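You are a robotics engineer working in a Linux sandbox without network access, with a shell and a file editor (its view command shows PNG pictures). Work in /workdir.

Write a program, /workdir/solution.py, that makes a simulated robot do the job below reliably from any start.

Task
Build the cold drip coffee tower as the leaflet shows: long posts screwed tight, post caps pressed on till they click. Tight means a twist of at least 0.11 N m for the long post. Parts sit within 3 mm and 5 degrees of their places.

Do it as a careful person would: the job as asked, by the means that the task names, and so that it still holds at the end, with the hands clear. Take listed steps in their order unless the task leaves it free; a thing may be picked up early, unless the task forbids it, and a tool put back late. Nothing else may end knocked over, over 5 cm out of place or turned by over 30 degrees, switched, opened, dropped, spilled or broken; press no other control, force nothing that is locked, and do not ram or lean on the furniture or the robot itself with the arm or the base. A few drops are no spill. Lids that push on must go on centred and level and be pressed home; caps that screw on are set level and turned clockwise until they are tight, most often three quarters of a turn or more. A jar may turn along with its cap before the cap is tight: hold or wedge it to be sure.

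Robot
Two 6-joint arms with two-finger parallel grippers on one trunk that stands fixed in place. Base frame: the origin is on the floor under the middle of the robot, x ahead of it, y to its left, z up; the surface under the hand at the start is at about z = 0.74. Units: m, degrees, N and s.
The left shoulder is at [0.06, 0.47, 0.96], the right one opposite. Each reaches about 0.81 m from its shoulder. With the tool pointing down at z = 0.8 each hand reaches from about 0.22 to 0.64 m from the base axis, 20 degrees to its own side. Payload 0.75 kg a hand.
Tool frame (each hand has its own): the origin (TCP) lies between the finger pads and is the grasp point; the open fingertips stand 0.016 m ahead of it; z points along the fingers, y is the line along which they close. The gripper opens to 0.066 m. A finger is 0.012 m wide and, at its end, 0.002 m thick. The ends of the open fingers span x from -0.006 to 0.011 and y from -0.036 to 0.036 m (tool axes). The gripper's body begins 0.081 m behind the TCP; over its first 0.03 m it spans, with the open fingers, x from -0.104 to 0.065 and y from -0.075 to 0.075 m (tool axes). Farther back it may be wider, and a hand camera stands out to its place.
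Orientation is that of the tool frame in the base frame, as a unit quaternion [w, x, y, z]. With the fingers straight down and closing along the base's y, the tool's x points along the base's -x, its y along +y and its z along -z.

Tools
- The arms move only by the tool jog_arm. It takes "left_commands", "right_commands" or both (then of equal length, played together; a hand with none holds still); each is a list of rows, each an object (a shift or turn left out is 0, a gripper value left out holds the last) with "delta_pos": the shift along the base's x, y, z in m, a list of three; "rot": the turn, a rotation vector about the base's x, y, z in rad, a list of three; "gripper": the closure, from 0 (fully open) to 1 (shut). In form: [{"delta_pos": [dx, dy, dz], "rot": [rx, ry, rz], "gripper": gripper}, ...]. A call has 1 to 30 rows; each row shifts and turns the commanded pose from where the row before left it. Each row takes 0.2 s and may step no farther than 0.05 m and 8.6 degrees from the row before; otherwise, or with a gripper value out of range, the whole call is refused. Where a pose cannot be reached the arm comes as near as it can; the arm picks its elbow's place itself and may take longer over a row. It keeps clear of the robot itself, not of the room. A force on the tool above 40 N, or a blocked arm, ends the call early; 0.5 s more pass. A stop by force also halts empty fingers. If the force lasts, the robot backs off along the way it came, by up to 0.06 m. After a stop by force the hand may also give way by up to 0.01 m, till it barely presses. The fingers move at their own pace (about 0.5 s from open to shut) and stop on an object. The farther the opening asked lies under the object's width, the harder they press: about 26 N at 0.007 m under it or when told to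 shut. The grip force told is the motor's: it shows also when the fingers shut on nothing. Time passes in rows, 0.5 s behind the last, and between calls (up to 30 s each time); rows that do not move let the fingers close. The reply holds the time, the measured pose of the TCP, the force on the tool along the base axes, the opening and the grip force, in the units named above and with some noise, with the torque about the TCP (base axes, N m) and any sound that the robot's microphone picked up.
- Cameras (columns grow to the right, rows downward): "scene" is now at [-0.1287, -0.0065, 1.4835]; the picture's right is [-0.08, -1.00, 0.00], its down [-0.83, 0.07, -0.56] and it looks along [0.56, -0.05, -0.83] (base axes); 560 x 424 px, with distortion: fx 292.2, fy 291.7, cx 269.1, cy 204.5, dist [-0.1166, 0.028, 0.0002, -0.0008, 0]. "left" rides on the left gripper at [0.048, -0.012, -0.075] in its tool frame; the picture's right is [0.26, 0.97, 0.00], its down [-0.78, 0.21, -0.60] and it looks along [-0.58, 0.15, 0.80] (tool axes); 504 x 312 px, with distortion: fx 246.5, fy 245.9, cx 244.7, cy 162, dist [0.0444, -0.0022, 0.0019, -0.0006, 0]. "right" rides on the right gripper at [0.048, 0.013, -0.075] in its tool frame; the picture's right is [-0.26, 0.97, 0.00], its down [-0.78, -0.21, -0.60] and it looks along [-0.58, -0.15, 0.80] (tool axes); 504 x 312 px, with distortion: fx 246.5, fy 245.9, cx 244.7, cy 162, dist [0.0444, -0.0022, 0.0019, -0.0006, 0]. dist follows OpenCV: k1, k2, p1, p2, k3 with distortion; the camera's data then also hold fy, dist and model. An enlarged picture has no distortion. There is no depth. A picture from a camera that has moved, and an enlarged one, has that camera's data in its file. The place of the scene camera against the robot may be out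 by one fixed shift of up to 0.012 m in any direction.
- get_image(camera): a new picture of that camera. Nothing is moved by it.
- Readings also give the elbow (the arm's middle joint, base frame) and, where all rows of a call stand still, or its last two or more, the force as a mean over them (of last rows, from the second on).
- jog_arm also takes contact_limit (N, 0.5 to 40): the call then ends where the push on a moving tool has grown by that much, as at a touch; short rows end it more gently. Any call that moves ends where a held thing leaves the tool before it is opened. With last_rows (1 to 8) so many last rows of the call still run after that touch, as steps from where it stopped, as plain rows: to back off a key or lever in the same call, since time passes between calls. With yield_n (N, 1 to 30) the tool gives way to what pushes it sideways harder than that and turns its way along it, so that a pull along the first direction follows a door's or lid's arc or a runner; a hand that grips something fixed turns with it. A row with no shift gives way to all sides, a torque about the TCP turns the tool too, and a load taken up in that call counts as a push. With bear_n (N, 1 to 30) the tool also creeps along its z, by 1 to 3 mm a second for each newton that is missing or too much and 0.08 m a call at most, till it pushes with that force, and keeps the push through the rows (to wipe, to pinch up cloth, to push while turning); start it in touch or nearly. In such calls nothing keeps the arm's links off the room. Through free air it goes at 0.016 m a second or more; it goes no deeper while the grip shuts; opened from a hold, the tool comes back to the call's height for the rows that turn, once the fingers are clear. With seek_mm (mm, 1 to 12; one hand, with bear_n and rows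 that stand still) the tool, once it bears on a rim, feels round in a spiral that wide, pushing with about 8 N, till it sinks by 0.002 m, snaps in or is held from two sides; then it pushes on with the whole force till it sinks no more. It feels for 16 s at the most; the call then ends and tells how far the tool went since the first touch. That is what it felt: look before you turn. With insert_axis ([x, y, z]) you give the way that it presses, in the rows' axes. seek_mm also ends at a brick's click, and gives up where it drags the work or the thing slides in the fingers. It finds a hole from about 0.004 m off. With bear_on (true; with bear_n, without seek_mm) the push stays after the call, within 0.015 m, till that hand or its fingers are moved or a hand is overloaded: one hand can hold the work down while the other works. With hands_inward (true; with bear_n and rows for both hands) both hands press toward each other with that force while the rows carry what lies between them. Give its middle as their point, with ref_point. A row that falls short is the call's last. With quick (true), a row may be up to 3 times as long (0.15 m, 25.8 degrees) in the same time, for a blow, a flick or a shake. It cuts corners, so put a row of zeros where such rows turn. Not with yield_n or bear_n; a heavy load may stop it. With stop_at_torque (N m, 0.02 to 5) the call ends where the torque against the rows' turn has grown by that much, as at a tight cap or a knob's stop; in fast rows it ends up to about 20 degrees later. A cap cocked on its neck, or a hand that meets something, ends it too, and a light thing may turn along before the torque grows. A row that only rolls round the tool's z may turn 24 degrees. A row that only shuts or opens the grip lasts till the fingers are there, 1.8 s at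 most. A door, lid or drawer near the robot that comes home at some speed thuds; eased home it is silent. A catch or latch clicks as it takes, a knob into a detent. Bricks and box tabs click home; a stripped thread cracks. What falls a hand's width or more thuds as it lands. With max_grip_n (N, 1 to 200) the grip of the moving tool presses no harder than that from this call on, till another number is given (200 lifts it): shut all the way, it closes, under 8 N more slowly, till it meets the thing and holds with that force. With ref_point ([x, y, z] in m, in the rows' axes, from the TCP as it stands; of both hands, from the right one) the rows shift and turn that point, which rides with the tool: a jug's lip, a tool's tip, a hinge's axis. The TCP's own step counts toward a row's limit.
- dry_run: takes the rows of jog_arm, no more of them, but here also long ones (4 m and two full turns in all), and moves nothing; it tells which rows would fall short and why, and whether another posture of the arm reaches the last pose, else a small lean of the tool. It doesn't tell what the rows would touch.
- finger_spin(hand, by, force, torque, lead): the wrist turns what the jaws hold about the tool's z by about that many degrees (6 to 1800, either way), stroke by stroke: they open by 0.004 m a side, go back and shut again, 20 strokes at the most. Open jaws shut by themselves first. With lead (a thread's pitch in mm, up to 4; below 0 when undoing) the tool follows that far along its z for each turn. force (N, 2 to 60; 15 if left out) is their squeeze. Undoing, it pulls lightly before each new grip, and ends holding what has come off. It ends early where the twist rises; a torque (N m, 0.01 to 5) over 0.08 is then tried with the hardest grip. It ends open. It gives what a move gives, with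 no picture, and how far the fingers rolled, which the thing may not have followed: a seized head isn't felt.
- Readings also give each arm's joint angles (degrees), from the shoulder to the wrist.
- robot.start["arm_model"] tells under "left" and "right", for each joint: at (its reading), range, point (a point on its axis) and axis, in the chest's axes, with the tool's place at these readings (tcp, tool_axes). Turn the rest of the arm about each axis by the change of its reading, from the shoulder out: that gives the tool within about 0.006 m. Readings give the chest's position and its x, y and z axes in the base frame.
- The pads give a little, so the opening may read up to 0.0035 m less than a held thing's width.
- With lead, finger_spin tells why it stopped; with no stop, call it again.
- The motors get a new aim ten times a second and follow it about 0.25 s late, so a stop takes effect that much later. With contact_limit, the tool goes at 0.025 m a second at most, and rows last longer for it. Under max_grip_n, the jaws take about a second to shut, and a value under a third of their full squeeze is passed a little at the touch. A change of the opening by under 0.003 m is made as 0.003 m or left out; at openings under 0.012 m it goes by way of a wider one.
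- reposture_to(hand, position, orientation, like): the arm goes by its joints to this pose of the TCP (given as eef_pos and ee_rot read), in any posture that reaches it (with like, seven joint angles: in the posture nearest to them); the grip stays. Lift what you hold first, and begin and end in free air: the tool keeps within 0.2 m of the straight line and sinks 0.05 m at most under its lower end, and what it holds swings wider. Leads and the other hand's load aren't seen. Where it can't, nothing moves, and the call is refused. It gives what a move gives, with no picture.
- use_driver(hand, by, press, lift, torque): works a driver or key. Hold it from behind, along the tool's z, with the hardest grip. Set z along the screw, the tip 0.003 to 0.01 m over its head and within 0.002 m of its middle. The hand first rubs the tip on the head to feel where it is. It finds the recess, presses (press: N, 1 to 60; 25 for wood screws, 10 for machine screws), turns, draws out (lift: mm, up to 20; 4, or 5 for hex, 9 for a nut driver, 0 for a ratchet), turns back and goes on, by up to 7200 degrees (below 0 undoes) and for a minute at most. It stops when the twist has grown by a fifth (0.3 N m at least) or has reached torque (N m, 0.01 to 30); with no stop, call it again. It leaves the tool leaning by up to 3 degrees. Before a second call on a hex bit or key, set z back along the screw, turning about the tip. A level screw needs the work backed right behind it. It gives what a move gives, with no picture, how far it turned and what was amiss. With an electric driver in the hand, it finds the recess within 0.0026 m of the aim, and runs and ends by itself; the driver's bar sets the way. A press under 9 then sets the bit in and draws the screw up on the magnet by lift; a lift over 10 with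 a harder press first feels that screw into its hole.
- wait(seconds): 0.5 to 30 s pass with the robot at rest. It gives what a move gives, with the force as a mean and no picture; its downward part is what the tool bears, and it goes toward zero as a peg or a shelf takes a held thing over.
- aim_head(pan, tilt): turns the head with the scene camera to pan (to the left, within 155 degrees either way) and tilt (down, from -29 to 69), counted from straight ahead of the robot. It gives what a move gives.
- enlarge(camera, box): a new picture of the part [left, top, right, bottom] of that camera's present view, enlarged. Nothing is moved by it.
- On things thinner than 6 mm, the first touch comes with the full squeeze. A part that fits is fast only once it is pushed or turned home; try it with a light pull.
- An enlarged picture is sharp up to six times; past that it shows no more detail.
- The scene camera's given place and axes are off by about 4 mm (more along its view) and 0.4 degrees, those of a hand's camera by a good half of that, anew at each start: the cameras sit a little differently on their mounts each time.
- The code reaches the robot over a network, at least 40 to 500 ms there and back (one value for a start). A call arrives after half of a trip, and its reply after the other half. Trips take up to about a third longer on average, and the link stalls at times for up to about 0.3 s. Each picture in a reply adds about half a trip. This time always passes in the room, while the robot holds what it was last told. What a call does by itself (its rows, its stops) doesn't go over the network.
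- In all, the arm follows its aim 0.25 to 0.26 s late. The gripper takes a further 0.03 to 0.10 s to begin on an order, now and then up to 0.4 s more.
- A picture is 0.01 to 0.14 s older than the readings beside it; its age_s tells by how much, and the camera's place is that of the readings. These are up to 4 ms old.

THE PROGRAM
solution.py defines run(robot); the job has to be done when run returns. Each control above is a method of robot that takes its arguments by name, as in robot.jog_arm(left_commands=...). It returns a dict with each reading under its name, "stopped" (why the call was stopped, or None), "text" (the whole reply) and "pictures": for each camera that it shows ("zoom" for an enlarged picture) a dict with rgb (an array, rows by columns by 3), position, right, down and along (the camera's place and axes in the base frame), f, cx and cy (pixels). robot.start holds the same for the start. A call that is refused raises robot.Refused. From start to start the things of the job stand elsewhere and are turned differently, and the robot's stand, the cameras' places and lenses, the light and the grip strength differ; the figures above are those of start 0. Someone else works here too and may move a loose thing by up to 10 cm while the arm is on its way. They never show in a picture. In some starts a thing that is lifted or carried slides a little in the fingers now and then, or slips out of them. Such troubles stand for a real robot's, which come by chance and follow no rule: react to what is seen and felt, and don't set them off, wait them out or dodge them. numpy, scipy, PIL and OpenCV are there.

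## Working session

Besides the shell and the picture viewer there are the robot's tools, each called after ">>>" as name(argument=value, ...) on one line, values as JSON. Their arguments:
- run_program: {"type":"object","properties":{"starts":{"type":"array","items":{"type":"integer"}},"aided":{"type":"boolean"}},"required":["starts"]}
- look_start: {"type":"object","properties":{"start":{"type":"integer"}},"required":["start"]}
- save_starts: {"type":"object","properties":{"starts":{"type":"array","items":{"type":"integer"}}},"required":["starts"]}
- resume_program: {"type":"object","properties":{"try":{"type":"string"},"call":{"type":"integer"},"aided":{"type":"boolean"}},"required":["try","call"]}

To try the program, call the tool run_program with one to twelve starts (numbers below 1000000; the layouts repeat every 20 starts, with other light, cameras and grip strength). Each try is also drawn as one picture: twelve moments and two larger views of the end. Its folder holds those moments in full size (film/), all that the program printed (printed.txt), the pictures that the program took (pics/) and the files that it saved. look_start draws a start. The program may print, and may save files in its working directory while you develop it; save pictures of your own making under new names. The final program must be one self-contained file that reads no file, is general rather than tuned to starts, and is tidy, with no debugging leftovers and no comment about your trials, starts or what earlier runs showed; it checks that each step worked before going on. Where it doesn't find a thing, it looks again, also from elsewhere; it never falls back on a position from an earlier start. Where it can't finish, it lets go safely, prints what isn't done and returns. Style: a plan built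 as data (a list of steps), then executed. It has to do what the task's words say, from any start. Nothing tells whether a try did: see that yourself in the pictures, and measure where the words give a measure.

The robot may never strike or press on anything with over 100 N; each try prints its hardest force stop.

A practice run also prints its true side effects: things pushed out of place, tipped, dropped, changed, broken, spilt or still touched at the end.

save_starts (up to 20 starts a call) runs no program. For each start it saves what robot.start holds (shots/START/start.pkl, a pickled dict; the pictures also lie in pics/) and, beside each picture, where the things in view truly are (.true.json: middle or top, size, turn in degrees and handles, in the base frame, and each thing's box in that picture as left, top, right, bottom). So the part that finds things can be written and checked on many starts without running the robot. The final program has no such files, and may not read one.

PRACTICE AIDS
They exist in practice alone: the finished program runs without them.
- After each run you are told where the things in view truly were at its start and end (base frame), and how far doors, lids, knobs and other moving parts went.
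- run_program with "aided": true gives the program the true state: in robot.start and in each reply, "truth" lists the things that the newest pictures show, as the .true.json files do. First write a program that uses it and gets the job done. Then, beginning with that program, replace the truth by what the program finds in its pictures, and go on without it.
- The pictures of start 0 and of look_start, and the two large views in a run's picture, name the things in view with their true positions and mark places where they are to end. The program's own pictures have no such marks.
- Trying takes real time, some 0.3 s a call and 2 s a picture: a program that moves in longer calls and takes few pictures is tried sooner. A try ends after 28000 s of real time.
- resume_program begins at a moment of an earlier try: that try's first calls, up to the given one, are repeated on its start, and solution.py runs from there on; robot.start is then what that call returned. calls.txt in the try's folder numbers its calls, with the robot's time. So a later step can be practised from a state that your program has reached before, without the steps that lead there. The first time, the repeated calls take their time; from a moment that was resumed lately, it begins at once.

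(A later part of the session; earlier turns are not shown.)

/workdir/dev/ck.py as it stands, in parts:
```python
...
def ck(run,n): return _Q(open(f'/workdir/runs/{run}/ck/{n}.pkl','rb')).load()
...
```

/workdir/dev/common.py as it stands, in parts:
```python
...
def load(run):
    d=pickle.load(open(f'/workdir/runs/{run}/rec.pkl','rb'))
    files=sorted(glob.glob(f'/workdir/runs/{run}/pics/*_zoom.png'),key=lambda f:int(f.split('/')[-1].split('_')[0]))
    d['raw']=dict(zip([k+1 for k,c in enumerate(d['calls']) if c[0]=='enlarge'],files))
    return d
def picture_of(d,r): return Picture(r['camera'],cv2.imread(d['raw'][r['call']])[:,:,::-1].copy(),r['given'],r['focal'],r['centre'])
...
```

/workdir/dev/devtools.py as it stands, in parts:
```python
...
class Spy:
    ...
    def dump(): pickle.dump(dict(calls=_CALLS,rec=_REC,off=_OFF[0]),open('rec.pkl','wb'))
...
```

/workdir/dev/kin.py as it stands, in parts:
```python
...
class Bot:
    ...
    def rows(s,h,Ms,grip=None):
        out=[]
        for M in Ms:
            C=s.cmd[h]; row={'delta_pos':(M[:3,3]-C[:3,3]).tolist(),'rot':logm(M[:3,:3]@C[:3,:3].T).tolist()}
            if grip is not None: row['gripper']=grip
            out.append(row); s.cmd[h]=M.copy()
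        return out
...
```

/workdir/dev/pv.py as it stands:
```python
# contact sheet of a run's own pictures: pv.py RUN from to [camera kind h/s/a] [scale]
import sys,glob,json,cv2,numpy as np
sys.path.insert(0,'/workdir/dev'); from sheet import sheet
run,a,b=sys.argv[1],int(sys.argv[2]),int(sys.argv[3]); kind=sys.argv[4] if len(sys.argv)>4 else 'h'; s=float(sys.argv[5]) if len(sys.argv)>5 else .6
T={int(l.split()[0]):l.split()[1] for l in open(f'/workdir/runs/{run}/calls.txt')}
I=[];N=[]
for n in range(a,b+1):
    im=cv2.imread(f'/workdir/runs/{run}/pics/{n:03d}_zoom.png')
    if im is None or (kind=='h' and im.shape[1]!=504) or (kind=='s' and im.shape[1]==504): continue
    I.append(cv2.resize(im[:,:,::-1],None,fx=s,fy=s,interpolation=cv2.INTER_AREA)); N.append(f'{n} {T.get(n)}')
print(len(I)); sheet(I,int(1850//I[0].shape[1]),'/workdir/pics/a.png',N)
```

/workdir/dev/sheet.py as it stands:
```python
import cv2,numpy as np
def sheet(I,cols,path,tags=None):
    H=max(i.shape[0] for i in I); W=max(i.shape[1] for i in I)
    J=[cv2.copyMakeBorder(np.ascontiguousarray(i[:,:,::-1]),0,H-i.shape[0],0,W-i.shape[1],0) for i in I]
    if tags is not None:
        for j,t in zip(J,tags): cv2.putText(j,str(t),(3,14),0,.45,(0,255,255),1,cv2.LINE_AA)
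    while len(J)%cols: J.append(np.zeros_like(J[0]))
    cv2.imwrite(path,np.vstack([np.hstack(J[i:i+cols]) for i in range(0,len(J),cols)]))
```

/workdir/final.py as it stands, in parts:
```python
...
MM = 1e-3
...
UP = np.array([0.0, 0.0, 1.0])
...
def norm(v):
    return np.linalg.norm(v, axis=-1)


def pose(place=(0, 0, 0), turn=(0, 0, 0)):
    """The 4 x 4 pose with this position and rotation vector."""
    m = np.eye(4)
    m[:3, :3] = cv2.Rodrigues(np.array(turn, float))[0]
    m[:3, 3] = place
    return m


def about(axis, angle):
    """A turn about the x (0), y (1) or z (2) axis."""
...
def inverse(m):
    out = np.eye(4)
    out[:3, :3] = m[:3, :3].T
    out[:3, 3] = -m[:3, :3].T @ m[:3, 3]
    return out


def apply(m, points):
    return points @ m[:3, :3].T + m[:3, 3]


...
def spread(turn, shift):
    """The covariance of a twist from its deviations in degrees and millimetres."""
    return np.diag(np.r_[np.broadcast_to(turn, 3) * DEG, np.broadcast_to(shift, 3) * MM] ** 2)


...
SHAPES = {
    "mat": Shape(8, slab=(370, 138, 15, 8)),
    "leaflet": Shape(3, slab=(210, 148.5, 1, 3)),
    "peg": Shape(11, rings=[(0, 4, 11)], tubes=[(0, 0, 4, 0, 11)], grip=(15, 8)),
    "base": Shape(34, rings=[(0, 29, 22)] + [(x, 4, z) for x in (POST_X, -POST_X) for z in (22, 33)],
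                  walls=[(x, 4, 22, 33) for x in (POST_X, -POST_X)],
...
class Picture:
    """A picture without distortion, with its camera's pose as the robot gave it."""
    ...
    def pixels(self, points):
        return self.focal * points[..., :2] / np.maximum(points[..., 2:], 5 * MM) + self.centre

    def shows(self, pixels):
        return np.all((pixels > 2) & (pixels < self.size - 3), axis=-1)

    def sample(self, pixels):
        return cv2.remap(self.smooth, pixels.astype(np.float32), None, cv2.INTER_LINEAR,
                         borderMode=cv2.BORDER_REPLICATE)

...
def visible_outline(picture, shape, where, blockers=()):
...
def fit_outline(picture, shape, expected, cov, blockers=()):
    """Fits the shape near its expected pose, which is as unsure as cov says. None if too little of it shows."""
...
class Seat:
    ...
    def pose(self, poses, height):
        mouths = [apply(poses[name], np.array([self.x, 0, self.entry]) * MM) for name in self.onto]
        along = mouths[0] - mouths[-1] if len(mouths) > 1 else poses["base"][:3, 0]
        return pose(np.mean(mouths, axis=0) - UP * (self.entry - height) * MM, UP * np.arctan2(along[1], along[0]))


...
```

View /workdir/pics/a.png

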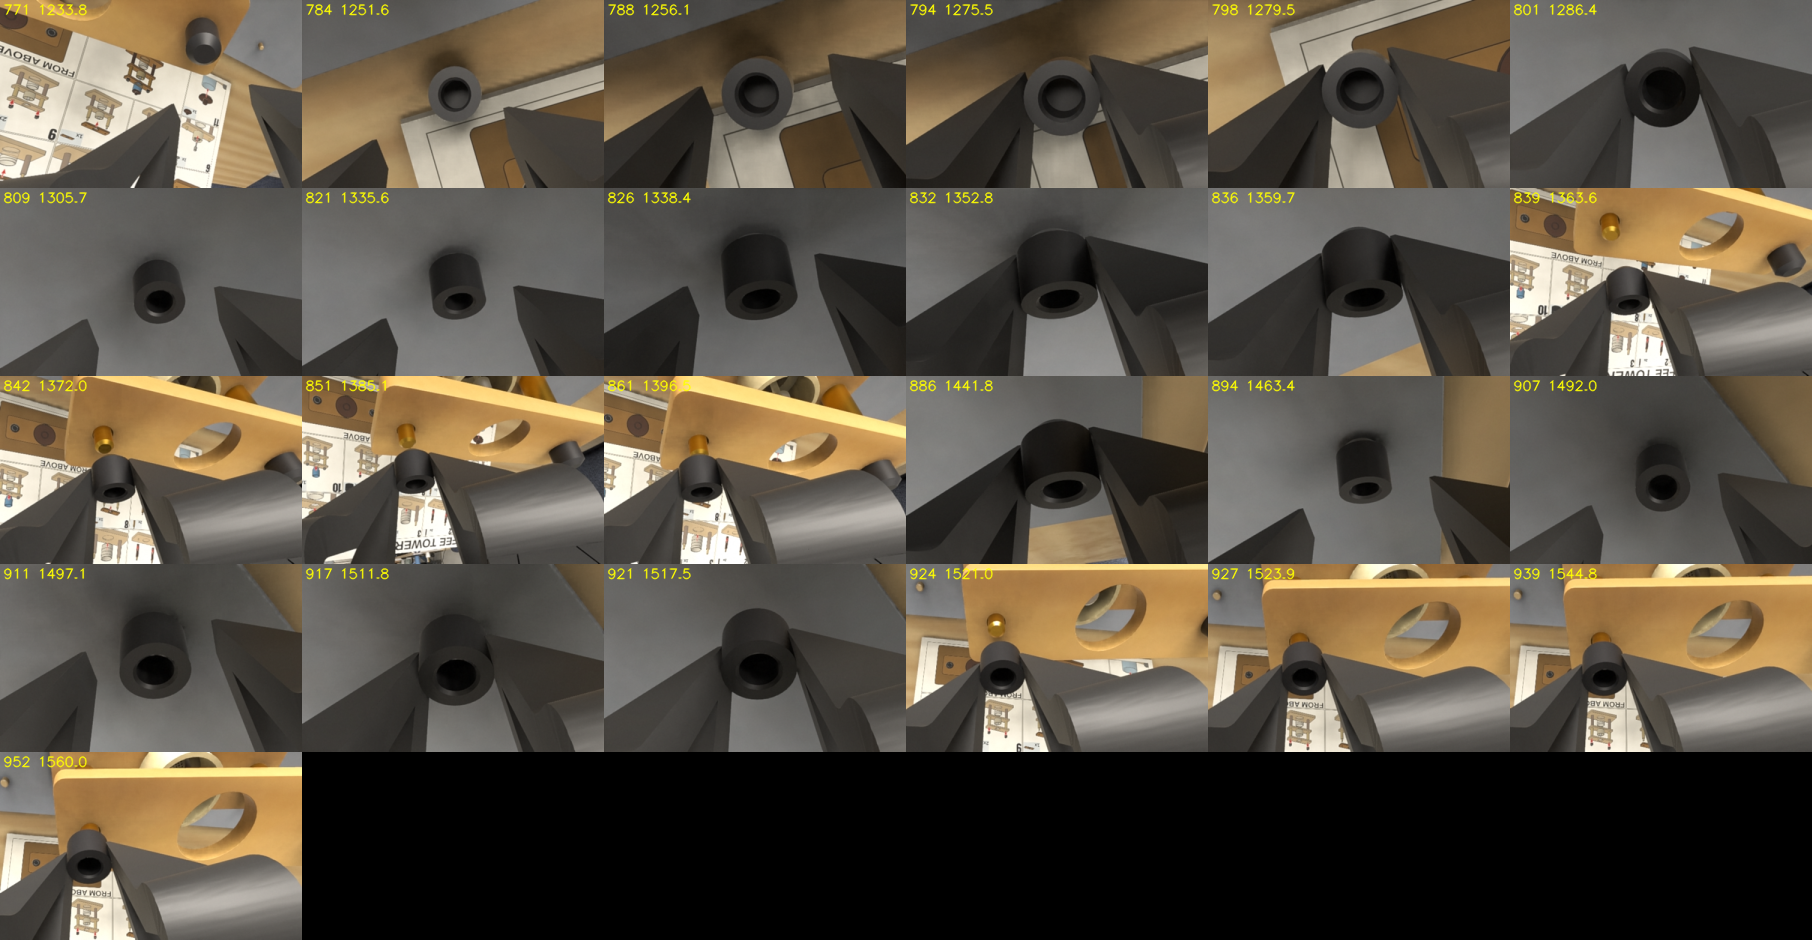

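```bash
cd /workdir && sed -i 's/^    im=cv2.imread(f\(.*\))$/    p=f\1; im=cv2.imread(p) if os.path.exists(p) else None/; s/^import sys,glob/import os,sys,glob/' dev/pv.py && python3 dev/pv.py 025_start116 52 215 h 0.6 2>&1 | tail -2; grep -v "move\|look" runs/022_start52/log.txt | sed -n '/STEP put on: second cap/,/press home: second/p' | cut -c1-220;  grep -v "move\|look" runs/022_start72/log.txt | sed -n '/STEP put on: second cap/,/press home: second/p' | grep "LEG\|EXAM\|SETB" | cut -c1-220; grep "LEG cap\|EXAM\|SETB" runs/022_start36/log.txt runs/022_start56/log.txt | head -8 | cut -c1-220
```

```text
23
[745 1074] STEP put on: second cap cpu 136
[754 1079] SURVEY lost [] tower 11 base [ 450 -111  769] | cap [ 579 -262  756] t135 | water c [ 416 -263  789] | lid [ 303 -219  766]
[754 1079] SEATED? second cap [ -91.08 -113.2  -198.65] 135.2 None
[754 1079] LEG cap right RELAY cost 25.0 grasp lean 160 from [ 573. -263.  762.] [ 23.  41.  90. -10.  25.  27.] to [370.  88. 770.] [61. 55. 59. -1. 41.  2.]
[771 1109] picked [ -0.93 -10.02  -0.27   0.37   0.19  -3.55] 0.0183 None
[792 1137] DOUBT cap 0.68157566 82
[792 1137] SURVEY lost [] tower 11 base [ 450 -111  769] | cap [370  93 762] t179 | water c [ 416 -263  789] | lid [ 302 -219  766]
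[794 1150] EXAMINED True None [370.65  93.4  761.34] [ 0.01 -0.01 -1.  ]
[794 1150] SEATED? second cap [ 277.91   65.07 -190.27] 179.1 None
[794 1150] LEG cap left RELAY cost 20.1 grasp lean 130 from [371.  93. 771.] [-33.  59.  65. -43.  85. 132.] to [331. -57. 762.] [-56.  46.  85. -59.  25. -96.]
[810 1177] picked [-0.29 -0.21 -0.1  -0.56  0.94 -0.03] 0.0187 None
[831 1206] SURVEY lost [] tower 11 base [ 450 -111  769] | cap [331 -67 762] t90 | water c [ 416 -263  789] | lid [ 302 -219  766]
[831 1206] SEATED? second cap [ 129.9   114.61 -198.85] 90.1 None
[831 1206] LEG cap right  cost 8.0 grasp lean 75 from [331. -57. 762.] [ 52.  35.  98.  16.  36. -51.] to [ 454. -180.  961.] [12. 33. 88. 74. 88. 58.]
[849 1238] picked [-0.14 -0.25  0.41 -0.34  0.47 -0.94] 0.0189 None
[859 1257] aligned [ 0.1   0.09 -0.14  0.1   0.22 11.6 ]
[860 1260] stage -5 [ 0.33 -0.14 -0.02  0.25 -0.63 -0.45]
[863 1261] down [ 0.44  0.07  0.08 -0.   -0.79 -0.35]
[869 1267] SEATED? second cap [-0.29  0.13 -0.4 ] 0.3 None
[869 1267] STEP press home: second cap cpu 170
[836 1022] LEG cap right RELAY cost 28.6 grasp lean 130 from [ 575. -263.  762.] [12. 55. 62. 29. 64. 14.] to [ 522. -428.  769.] [ 5. 41. 84.  0. 60.  5.]
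[873 1064] LEG cap right RELAY cost 17.7 grasp lean 110 from [ 524. -428.  770.] [ 3. 57. 56.  4. 91.  8.] to [333.  45. 761.] [ 59.  50.  70.  15.  44. -40.]
[908 1109] LEG cap left  cost 10.4 grasp lean 75 from [326.  42. 760.] [-54.  37.  94. -12.  39.  43.] to [ 456. -188.  960.] [-67.  58.  40.  74.  30. 100.]
runs/022_start36/log.txt:[54 122] EXAMINED True None [540.41 -90.32 749.1 ] [ 0.55 -0.42 -0.72]
runs/022_start36/log.txt:[174 321] LEG cap right RELAY cost 37.7 grasp lean 160 from [533. -84. 758.] [ 47.  63.  46. -26.  65. -74.] to [295. -43. 766.] [ 67.  57.  58. -14.  88.  -7.]
runs/022_start36/log.txt:[661 988] LEG cap right  cost 2.1 grasp lean 0 from [ 502. -272.  750.] [ 24.  42.  84.  -0.  55. -21.] to [ 413. -117.  957.] [45. 30. 64. -0. 87. 18.]
runs/022_start36/log.txt:[726 1074] LEG cap left RELAY cost 22.7 grasp lean 130 from [292. -42. 766.] [-70.  58.  52.  13.  71.  25.] to [290.   3. 758.] [-56.  38. 105. -85.  21. 112.]
runs/022_start36/log.txt:[764 1133] LEG cap left  cost 11.4 grasp lean 75 from [290.   3. 757.] [-67.  61.  47.   6.  86.  22.] to [419.  23. 956.] [-30.  47.  62. -75.  87. 109.]
runs/022_start56/log.txt:[54 123] EXAMINED True None [541.33 -91.32 749.  ] [ 0.57 -0.42 -0.71]
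runs/022_start56/log.txt:[54 123] LEG cap right RELAY cost 37.4 grasp lean 160 from [536. -87. 756.] [ 47.  61.  50. -29.  61. -68.] to [299. -49. 764.] [ 67.  56.  60. -15.  86.  -7.]
runs/022_start56/log.txt:[553 901] SETBACK put on: stem filter a pose is out of reach of the right arm
```

View /workdir/pics/a.png

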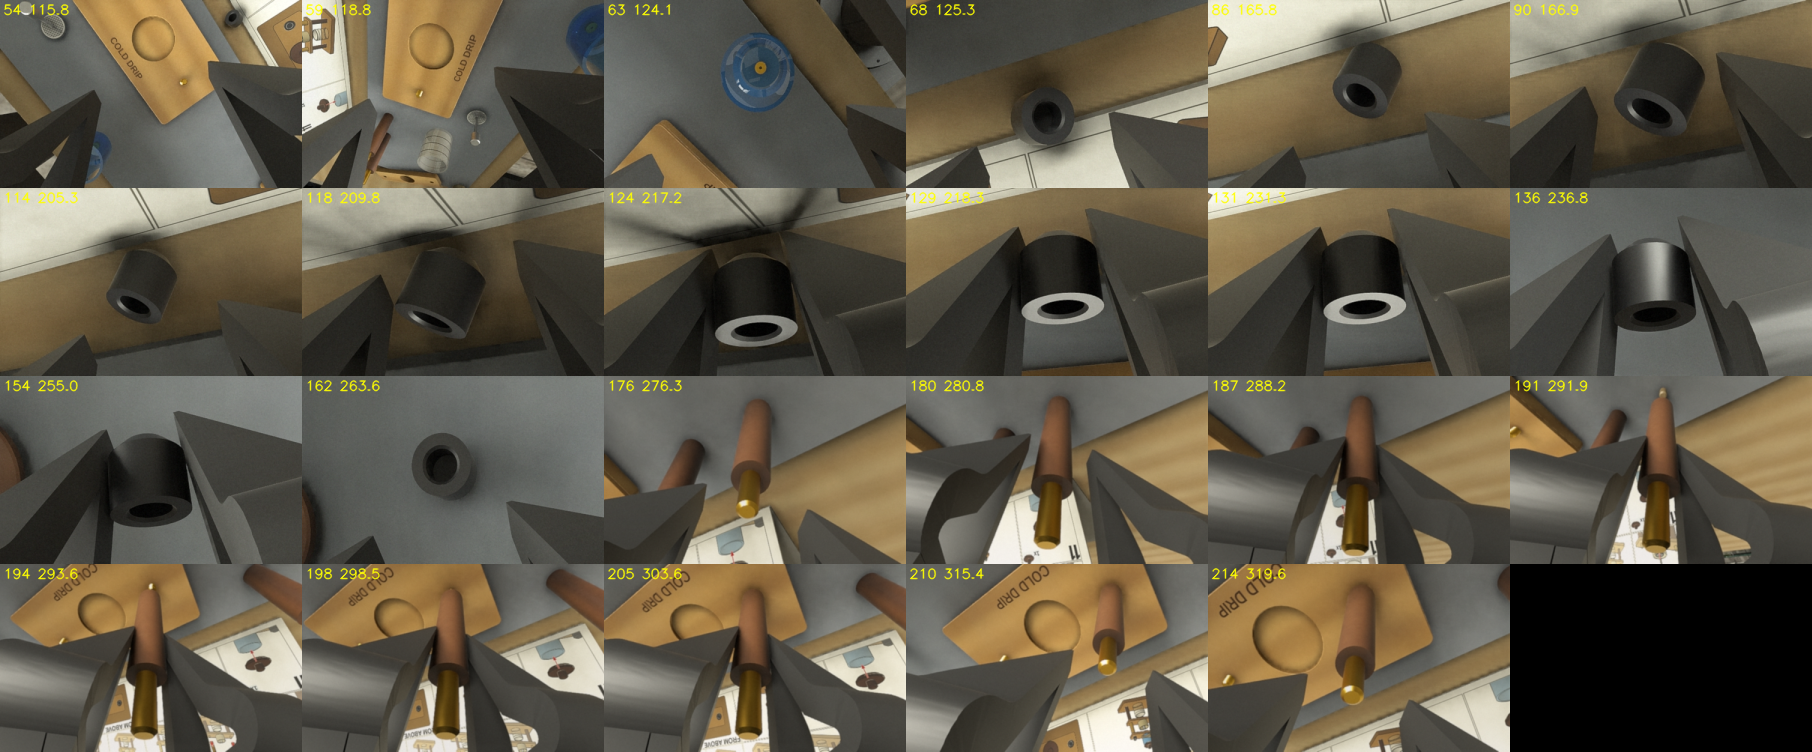

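```bash
cd /workdir && sed -n 20,40p dev/common.py; sed -n 130,163p runs/025_start116/calls.txt | tr '\n' ';'; cat > dev/t29.py <<'E'
exec(open('/workdir/dev/ck.py').read())
cap=SHAPES['cap']; rows=[]
a=np.arange(16)*np.pi/8
def disc(rs,z): return MM*np.array([[r*np.cos(t),r*np.sin(t),z] for r in rs for t in a])
FLIP=pose(UP*15*MM)@about(0,np.pi)
for run in sys.argv[2:]:
    d=load(run)
    for r in d['rec']:
        caps=[f for f in r['fits'] if f[0]>=0 and r['parts'][f[0]][0]=='cap' and f[4]]
        if not caps: continue
        try: pic=picture_of(d,r) if r['focal']!=1400 else Picture('scene',cv2.imread('/workdir/runs/%s/ov/%03d_raw.png'%(run,r['call']))[:,:,::-1].astype(np.float32),r['given'],r['focal'],r['centre'])
        except Exception as e: continue
        for k,where,sup,cnt,good in caps:
            eye=inverse(where)[:3,3]; c=(eye/norm(eye))[2]; z=15 if c>0 else 0
            pi,po=[pic.pixels(apply(where,disc(rs,z))) for rs in ((1.5,3,4,4.7),(7,8,9))]
            if not pic.shows(po).all(): continue
            vi,vo=[pic.sample(p[None])[0].mean(axis=1) for p in (pi,po)]
            scale=pic.focal/where[2,3]*MM
            cov=spread(3,1.5); f0=fit_outline(pic,cap,where,cov); f1=fit_outline(pic,cap,where@FLIP,cov)
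            rows.append(dict(run=run,call=r['call'],cam=r['camera'],c=c,scale=scale,sup=sup,cnt=cnt,vi=vi,vo=vo,held=r['parts'][k][2],s0=f0.support if f0 else 0,s1=f1.support if f1 else 0,z=r['parts'][k][1][2,3],up=r['parts'][k][1][2,2]))
pickle.dump(rows,open(sys.argv[1],'wb')); print(len(rows))
E
export OMP_NUM_THREADS=1; (timeout 550 python3 dev/t29.py /tmp/r1.pkl 022_start52 022_start72 024_start100 024_start102 024_start104 024_start106 2>&1 | tail -1 &  timeout 550 python3 dev/t29.py /tmp/r2.pkl 022_start36 022_start56 024_start101 024_start103 024_start105 024_start107 2>&1 | tail -1; wait)
```

```text
    d=pickle.load(open(f'/workdir/runs/{run}/rec.pkl','rb'))
    files=sorted(glob.glob(f'/workdir/runs/{run}/pics/*_zoom.png'),key=lambda f:int(f.split('/')[-1].split('_')[0]))
    d['raw']=dict(zip([k+1 for k,c in enumerate(d['calls']) if c[0]=='enlarge'],files))
    return d
def picture_of(d,r): return Picture(r['camera'],cv2.imread(d['raw'][r['call']])[:,:,::-1].copy(),r['given'],r['focal'],r['centre'])
def world_from(r):
    w=World()
    for h in SIDES: w.note_arm(h,r['reading'][h],r['joints'][h],r['gap'][h])
    for k,W,c in r['parts']:
        p=w.add(k); w.restart(p,W,spread(.1,.1))
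        if c: w.hand_over(p,c)
    return w
def overview(run):
    d=pickle.load(open(f'/workdir/runs/{run}/overview.pkl','rb'))
    return Picture('scene',np.load(f'/workdir/runs/{run}/overview.npy').astype(np.float32),*d['over']),Picture('scene',*d['plain']),d
130 218.6 s enlarge;131 231.3 s jog_arm;132 231.4 s enlarge;133 231.6 s enlarge;134 234.1 s jog_arm;135 236.1 s jog_arm;136 236.8 s jog_arm;137 237.6 s jog_arm;138 238.8 s jog_arm;139 240.8 s jog_arm;140 240.9 s enlarge;141 241.2 s enlarge;142 245.5 s jog_arm;143 245.6 s enlarge;144 245.8 s enlarge;145 246.1 s enlarge;146 246.4 s enlarge;147 246.6 s enlarge;148 246.8 s enlarge;149 247.1 s enlarge;150 247.3 s enlarge;151 253.5 s jog_arm;152 254.7 s jog_arm;153 254.7 s enlarge;154 255.0 s enlarge;155 256.1 s jog_arm;156 258.3 s jog_arm;157 258.4 s enlarge;158 258.7 s enlarge;159 260.5 s jog_arm;160 261.5 s jog_arm;161 262.4 s jog_arm;162 263.6 s jog_arm;163 263.7 s enlarge;522
542
```

```bash
cd /workdir && python3 - <<'E'
import pickle,numpy as np
np.set_printoptions(precision=2,suppress=True,linewidth=200)
R=pickle.load(open('/tmp/r1.pkl','rb'))+pickle.load(open('/tmp/r2.pkl','rb'))
for cam in ('scene','hand'):
  for lo,hi in ((-1,-.9),(-.9,-.6),(-.6,-.3),(.3,.6),(.6,.9),(.9,1)):
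    S=[r for r in R if (r['cam']=='scene')==(cam=='scene') and lo<r['c']<=hi and r['cnt']>=50]
    if not S: continue
    q=lambda v:np.percentile(v,[0,5,50,95,100])
    print(cam,lo,hi,len(S),'dark25',q([(np.percentile(r['vi'],25)+3)/(np.median(r['vo'])+3) for r in S]),'dark25/25',q([(np.percentile(r['vi'],25)+3)/(np.percentile(r['vo'],25)+3) for r in S]),'s0-s1',q([r['s0']-r['s1'] for r in S]))
E
```

```text
scene -1 -0.9 44 dark25 [0.16 0.18 0.22 0.94 1.01] dark25/25 [0.16 0.18 0.23 1.03 1.09] s0-s1 [-0.04  0.    0.18  0.22  0.23]
scene -0.9 -0.6 30 dark25 [0.16 0.16 0.19 0.61 1.01] dark25/25 [0.16 0.17 0.19 0.64 1.46] s0-s1 [-0.14 -0.04  0.06  0.17  0.24]
scene 0.3 0.6 11 dark25 [1.15 1.16 1.19 1.24 1.25] dark25/25 [1.37 1.39 1.44 1.48 1.48] s0-s1 [0.11 0.13 0.17 0.23 0.23]
scene 0.6 0.9 408 dark25 [0.76 0.8  0.96 1.29 1.38] dark25/25 [0.82 0.95 1.02 1.41 1.49] s0-s1 [-0.06  0.05  0.14  0.23  0.28]
hand -1 -0.9 19 dark25 [0.05 0.06 0.17 1.   1.  ] dark25/25 [0.06 0.06 0.19 1.   1.  ] s0-s1 [-0.05 -0.04  0.04  0.12  0.16]
hand -0.9 -0.6 28 dark25 [0.05 0.05 0.2  0.29 0.98] dark25/25 [0.05 0.05 0.2  0.31 1.04] s0-s1 [-0.1  -0.04  0.08  0.18  0.22]
hand -0.6 -0.3 21 dark25 [0.05 0.07 0.2  0.27 0.28] dark25/25 [0.06 0.08 0.22 0.27 0.29] s0-s1 [-0.01 -0.01  0.06  0.15  0.16]
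hand 0.3 0.6 18 dark25 [0.76 0.77 0.92 0.98 1.01] dark25/25 [0.97 1.   1.04 1.22 1.23] s0-s1 [0.16 0.16 0.25 0.31 0.31]
hand 0.6 0.9 254 dark25 [0.76 0.81 0.97 1.2  2.47] dark25/25 [0.93 0.97 1.12 2.28 3.01] s0-s1 [-0.    0.12  0.2   0.26  0.35]
hand 0.9 1 72 dark25 [0.74 0.78 0.91 1.22 1.36] dark25/25 [0.94 0.96 1.04 1.54 2.5 ] s0-s1 [0.06 0.09 0.18 0.23 0.25]
```

```bash
cd /workdir && cat > dev/t30.py <<'E'
exec(open('/workdir/dev/ck.py').read())
R=pickle.load(open('/tmp/r1.pkl','rb'))+pickle.load(open('/tmp/r2.pkl','rb'))
S=[r for r in R if r['c']<-.3 and (np.percentile(r['vi'],25)+3)/(np.median(r['vo'])+3)>.33]
S+=[r for r in R if r['c']>.1 and (np.percentile(r['vi'],25)+3)/(np.median(r['vo'])+3)<.72]
I=[];T=[];D={}
for s in S[:40]:
    d=D.setdefault(s['run'],load(s['run'])); r=[r for r in d['rec'] if r['call']==s['call'] and r['camera']==s['cam']][0]
    pic=picture_of(d,r) if r['focal']!=1400 else Picture('scene',cv2.imread('/workdir/runs/%s/ov/%03d_raw.png'%(s['run'],r['call']))[:,:,::-1].astype(np.float32),r['given'],r['focal'],r['centre'])
    f=[f for f in r['fits'] if f[2]==s['sup']][0]; where=f[1]; c=pic.pixels(apply(where,SHAPES['cap'].middle)); k=5/s['scale']; size=200
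    M=np.array([[k,0,size/2-c[0]*k],[0,k,size/2-c[1]*k]]); im=cv2.warpAffine((255*(np.clip(pic.rgb,0,255)/255)**.6).astype(np.uint8),M,(size,size),flags=cv2.INTER_CUBIC)
    for x,y in visible_outline(pic,SHAPES['cap'],where).pixels*k+M[:,2]: im[int(np.clip(y,0,199)),int(np.clip(x,0,199))]=(0,255,0)
    I.append(im); T.append('%s %d %s c%.1f %.2f'%(s['run'][9:],s['call'],s['cam'][0],s['c'],(np.percentile(s['vi'],25)+3)/(np.median(s['vo'])+3)))
print(len(S)); sheet(I,8,'/workdir/pics/a.png',T)
E
python3 dev/t30.py
```

```text
32
```

View /workdir/pics/a.png

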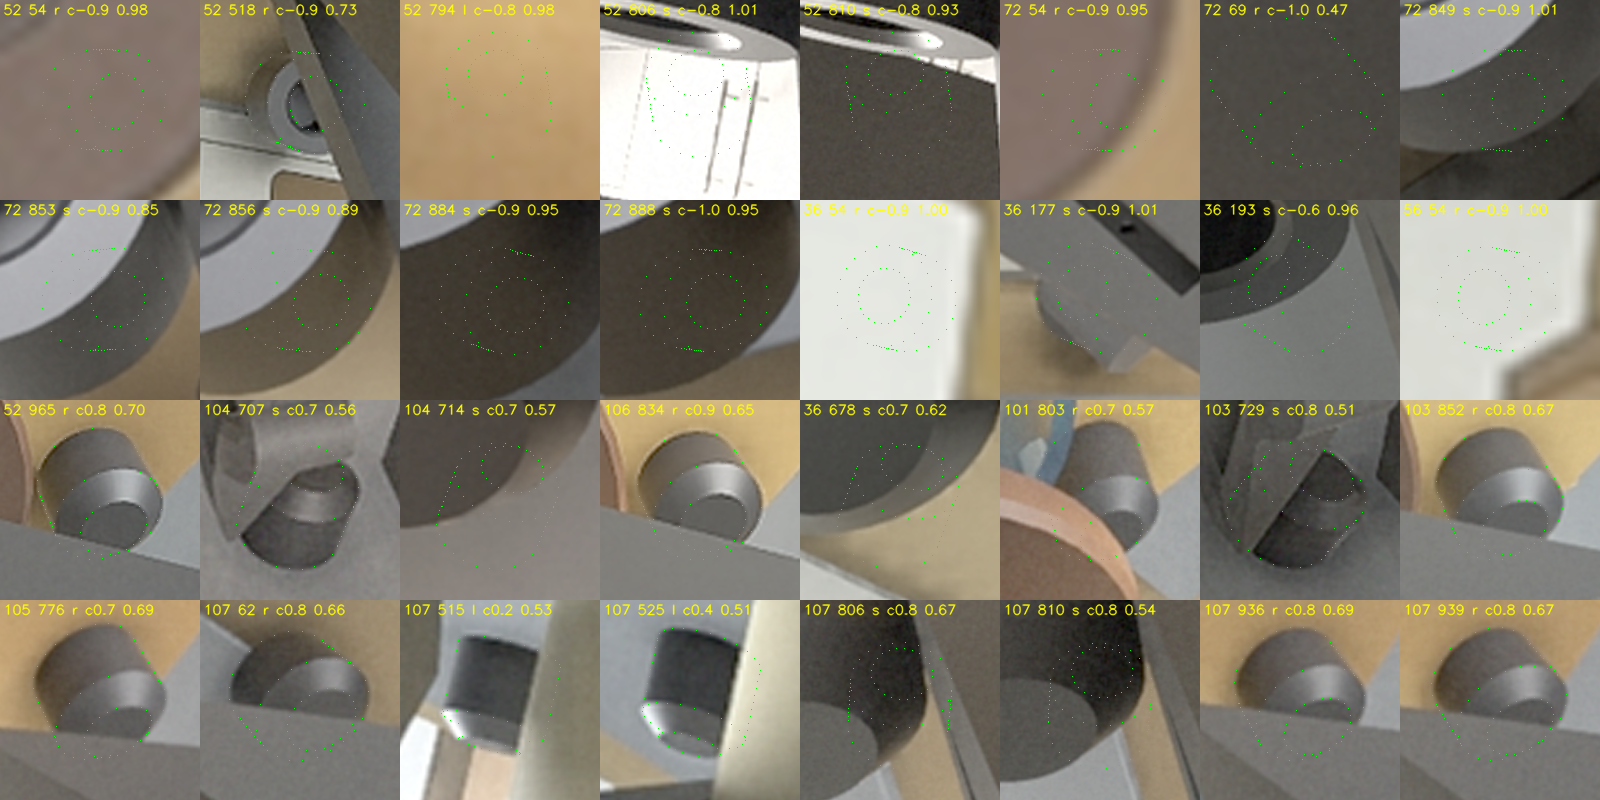

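```bash
cd /workdir; wc -l src/*.py solution.py; cat src/b_parts.py
```

```text
   219 src/a_geometry.py
   195 src/b_parts.py
   155 src/c_world.py
   291 src/d_vision.py
   241 src/e_search.py
   276 src/f_planning.py
   229 src/g_motion.py
   349 src/h_skills.py
   410 src/j_plan.py
  2336 solution.py
  4701 total

# ---------------------------------------------------------------- the parts

def outside(a, b):
    """The distance to a corner region from the signed distances to its two sides."""
    return np.where((a > 0) & (b > 0), np.hypot(a, b), np.maximum(a, b))


@dataclass
class Shape:
    """A kind of part, in millimetres, with its origin in the middle of its foot and z up.

    rings are circular edges (x, radius, z), walls are cylinders that show a silhouette (x, radius, z from,
    z to), tubes are the solid matter (x, inner radius, outer radius, z from, z to), a slab is a board (half
    length, half width, corner radius, top) that may stand on feet, and holes are cut into it (x, radius, z from).
    grip is (height, width) of where the fingers take it from above, waist the height at which they take it
    from the side. tint is its colour against the mat's, as logarithms: brightness, red to green, blue to green.
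    """
    height: float
    rings: list = field(default_factory=list)
    walls: list = field(default_factory=list)
    tubes: list = field(default_factory=list)
    slab: tuple = None
    feet: float = 0
    holes: list = field(default_factory=list)
    grip: tuple = None
    waist: float = None
    tint: tuple = None

    def __post_init__(self):
        self.radius = MM * (np.hypot(*self.slab[:2]) if self.slab else max(tube[2] for tube in self.tubes))
        self.middle = UP * self.height * MM / 2
        self.size = np.hypot(self.radius, self.middle[2])
        points, tangents = [], []
        for x, r, z in self.rings:
            count = 48 if r > 12 else 24 if r > 5 else 12
            a = (np.arange(count) + 0.5) * 2 * np.pi / count
            points.append(np.c_[x + r * np.cos(a), r * np.sin(a), 0 * a + z])
            tangents.append(np.c_[-np.sin(a), np.cos(a), 0 * a])
        if self.slab:
            length, width, corner, top = self.slab
            along, across, a = np.linspace(0.03, 1, 16), np.linspace(0.07, 1, 7), np.array([0.4, 0.785, 1.17])
            quarter = np.r_[np.c_[along * (length - corner - 3), 0 * along + width, 0 * along + 1, 0 * along],
                            np.c_[0 * across + length, across * (width - corner - 3), 0 * across, 0 * across + 1],
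                            np.c_[length - corner * (1 - np.cos(a)), width - corner * (1 - np.sin(a)),
                                  -np.sin(a), np.cos(a)]]
            rim = np.vstack([quarter * [sx, sy, sx, sy] for sx in (1, -1) for sy in (1, -1)])
            for z in (self.feet, top):
                points.append(np.c_[rim[:, :2], np.full(len(rim), z)])
                tangents.append(np.c_[rim[:, 2:], np.zeros(len(rim))])
        self.edge_points, self.edge_tangents = np.vstack(points) * MM, np.vstack(tangents)

    def outline(self, eye):
        """Points on the edges and on the silhouettes seen from the eye, with their tangents."""
        points, tangents = [self.edge_points], [self.edge_tangents]
        for x, r, z0, z1 in self.walls:
            towards = eye[:2] / MM - [x, 0]
            heights = z0 + (z1 - z0) * (np.arange(10) + 0.5) / 10
            for sign in (1, -1):
                a = np.arctan2(towards[1], towards[0]) + sign * np.arccos(min(r / (norm(towards) + 1e-9), 1))
                points.append(np.c_[np.full(10, x + r * np.cos(a)), np.full(10, r * np.sin(a)), heights] * MM)
                tangents.append(np.tile(UP, (10, 1)))
        return np.vstack(points), np.vstack(tangents)

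    def hides(self, points, eye, grown=-0.25):
        """Which points this shape, grown by so many millimetres, hides from the eye."""
        p = points / MM
        d = eye / MM - p
        rise = np.where(abs(d[:, 2]) < 1e-6, 1e-6, d[:, 2])

        def stretch(z0, z1):
            a, b = (z0 - grown - p[:, 2]) / rise, (z1 + grown - p[:, 2]) / rise
            return np.maximum(np.minimum(a, b), 0), np.minimum(np.maximum(a, b), 1)

        def off_axis(x, t):
            return np.hypot(p[:, 0] + t * d[:, 0] - x, p[:, 1] + t * d[:, 1])

        hidden = np.zeros(len(p), bool)
        for x, inner, outer, z0, z1 in self.tubes:
            t0, t1 = stretch(z0, z1)
            nearest = -((p[:, 0] - x) * d[:, 0] + p[:, 1] * d[:, 1]) / (d[:, 0] ** 2 + d[:, 1] ** 2 + 1e-9)
            hidden |= ((t1 > t0) & (off_axis(x, np.minimum(np.maximum(nearest, t0), t1)) < outer + grown)
                       & (np.maximum(off_axis(x, t0), off_axis(x, t1)) > inner - grown))
        if self.slab:
            length, width, corner, top = self.slab
            t0, t1 = stretch(self.feet, top)
            s = p + (t0 + (t1 - t0) * np.linspace(0, 1, 7)[:, None])[..., None] * d
            inside = norm(np.maximum(abs(s[..., :2]) - [length - corner, width - corner], 0)) < corner + grown
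            for x, r, z in self.holes:
                inside &= (np.hypot(s[..., 0] - x, s[..., 1]) > r - grown) | (s[..., 2] < z)
            hidden |= inside.any(axis=0) & (t1 > t0)
        return hidden

    def distance(self, points):
        """How far the points lie outside the shape."""
        x, y, z = np.moveaxis(points / MM, -1, 0)
        gaps = []
        for x0, inner, outer, z0, z1 in self.tubes:
            r = np.hypot(x - x0, y)
            gaps.append((np.maximum(r - outer, inner - r) if inner else r - outer, np.maximum(z - z1, z0 - z)))
        if self.slab:
            length, width, _, top = self.slab
            gaps.append((outside(abs(x) - length, abs(y) - width), np.maximum(z - top, -z)))
        return MM * np.min([outside(*gap) for gap in gaps], axis=0)

    def skin(self):
        """Points spread over the outside."""
        if self.slab:
            return np.vstack([self.edge_points[::2], np.outer(np.linspace(-0.8, 0.8, 13), [self.slab[0] * MM, 0, 0])])
        a = np.arange(12) * np.pi / 6
        rings = [np.c_[x + r * np.cos(a), r * np.sin(a), 0 * a + z] for x, _, r, z0, z1 in self.tubes
                 for z in np.linspace(z0, z1, 2 + int((z1 - z0) / 15))]
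        return MM * np.vstack([*rings, np.zeros(3)])


def post(shoulder, height, grip, tint):
    return Shape(height, rings=[(0, 9.9, 0), (0, 9.9, shoulder), (0, 4.95, height - 1.5), (0, 3.5, height)],
                 walls=[(0, 9.9, 0, shoulder), (0, 4.95, shoulder, height - 1.5)],
                 tubes=[(0, 0, 9.9, 0, shoulder), (0, 0, 4.95, shoulder, height - 1.5)],
                 grip=(grip, 20), waist=grip - 10, tint=tint)


def cup(height, inner_rings, tint):
    return Shape(height, rings=[(0, 19.75, 0), (0, 26, 20), (0, 26, height), (0, 23, height)] + inner_rings,
                 walls=[(0, 19.75, 0, 20), (0, 26, 20, height)],
                 tubes=[(0, 23, 26, 20, height), (0, 16.75, 26, 20, 21), (0, 16.75, 19.75, 0, 20), (0, 0, 19.75, 0, 4)],
                 grip=(height - 14, 52), waist=height - 18, tint=tint)


POST_X = 70
SHAPES = {
    "mat": Shape(8, slab=(370, 138, 15, 8)),
    "leaflet": Shape(3, slab=(210, 148.5, 1, 3)),
    "peg": Shape(11, rings=[(0, 4, 11)], tubes=[(0, 0, 4, 0, 11)], grip=(15, 8)),
    "base": Shape(34, rings=[(0, 29, 22)] + [(x, 4, z) for x in (POST_X, -POST_X) for z in (22, 33)],
                  walls=[(x, 4, 22, 33) for x in (POST_X, -POST_X)],
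                  tubes=[(x, 0, 4, 22, 34) for x in (POST_X, -POST_X)], slab=(105, 58, 6, 22), feet=3,
                  holes=[(0, 29, 17)], grip=(38, 8), tint=(0.14, 0.27, -0.41)),
    "long post": post(90, 117, 66, (-0.3, 0.35, -0.22)),
    "short post": post(70, 92, 52, (-0.62, 0.3, -1.0)),
    "carafe": Shape(66, rings=[(0, 28, 0), (0, 28, 66), (0, 25, 66)], walls=[(0, 28, 0, 66)],
                    tubes=[(0, 25, 28, 0, 66), (0, 0, 28, 0, 4)], grip=(52, 56), waist=44, tint=(0.25, 0.03, 0.02)),
    "shelf": Shape(12, rings=[(x, r, z) for x, r in ((0, 20.75), (POST_X, 5.5), (-POST_X, 5.5)) for z in (0, 12)],
                   slab=(88, 28, 6, 12), holes=[(0, 20.75, -9), (POST_X, 5.5, -9), (-POST_X, 5.5, -9)],
                   grip=(14, 56), tint=(0.06, 0.27, -0.41)),
    "filter cup": cup(56, [(0, 16.75, 20.3)], (0.5, 0.07, -0.16)),
    "water cup": cup(72, [], (-0.15, -0.4, 0.46)),
    "stem filter": Shape(62, rings=[(0, 14.5, 0), (0, 16, 1.5), (0, 16, 6), (0, 7, 46), (0, 7, 61), (0, 6, 62)],
                         walls=[(0, 2.5, 8, 46), (0, 7, 46, 61)],
                         tubes=[(0, 0, 14.5, 0, 6), (0, 0, 16, 1.5, 6), (0, 0, 2.5, 0, 46), (0, 0, 7, 46, 61)],
                         grip=(61, 14), waist=54, tint=(-0.1, 0.04, 0.03)),
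    "cap": Shape(19, rings=[(0, 5.5, 0), (0, 10, 0), (0, 10, 15), (0, 6, 19)], walls=[(0, 10, 0, 15)],
                 tubes=[(0, 0, 10, 0, 15), (0, 0, 6, 0, 19)], grip=(15, 20), waist=9, tint=(-0.85, 0.02, 0.06)),
    "lid": Shape(28, rings=[(0, 27, 7), (0, 27, 11), (0, 26, 12), (0, 8, 12), (0, 9, 26), (0, 7, 28)],
                 walls=[(0, 8.6, 18, 23)],
                 tubes=[(0, 0, 27, 7, 11), (0, 0, 22, 0, 12), (0, 0, 8, 0, 27), (0, 0, 9, 23, 26)],
                 grip=(29, 18), waist=22, tint=(-0.55, 0.3, -0.16)),
}
TRUNK = [(Shape(135, slab=(600, 100, 1, 135)), pose([0.078, 0, TABLE_TOP], UP * 90 * DEG))] + [
    (Shape(260, rings=[(0, 110, 260)], tubes=[(0, 0, 110, 0, 260)]), pose([*SHOULDER[side][:2], TABLE_TOP]))
    for side in SIDES]


@dataclass(eq=False)
class Part:
    """A thing in the room. Its pose is kept relative to what carries it: a part, a hand or (None) the room."""
    kind: str
    local: np.ndarray
    carrier: object
    slot: slice
    found: bool = False

    @property
    def shape(self):
        return SHAPES[self.kind]

    @property
    def fallen(self):
        return not self.shape.slab and tilt(self.local) > 0.3

    @property
    def known(self):
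        return self.found and (not isinstance(self.carrier, Part) or self.carrier.known)


def level_spread(shape, where, turn, shift):
    """A covariance in the room's axes about a part's middle, as one of the part's own twist."""
    carry = adjoint(inverse(where) @ pose(apply(where, shape.middle)))
    return carry @ spread(turn, shift) @ carry.T


def grip_spread(part, turn, shift):
    """A covariance in the tool's axes about the middle of the pads, as one of the held part's own twist."""
    carry = adjoint(inverse(part.local) @ pose(UP * PAD_AHEAD))
    return carry @ spread(turn, shift) @ carry.T
```

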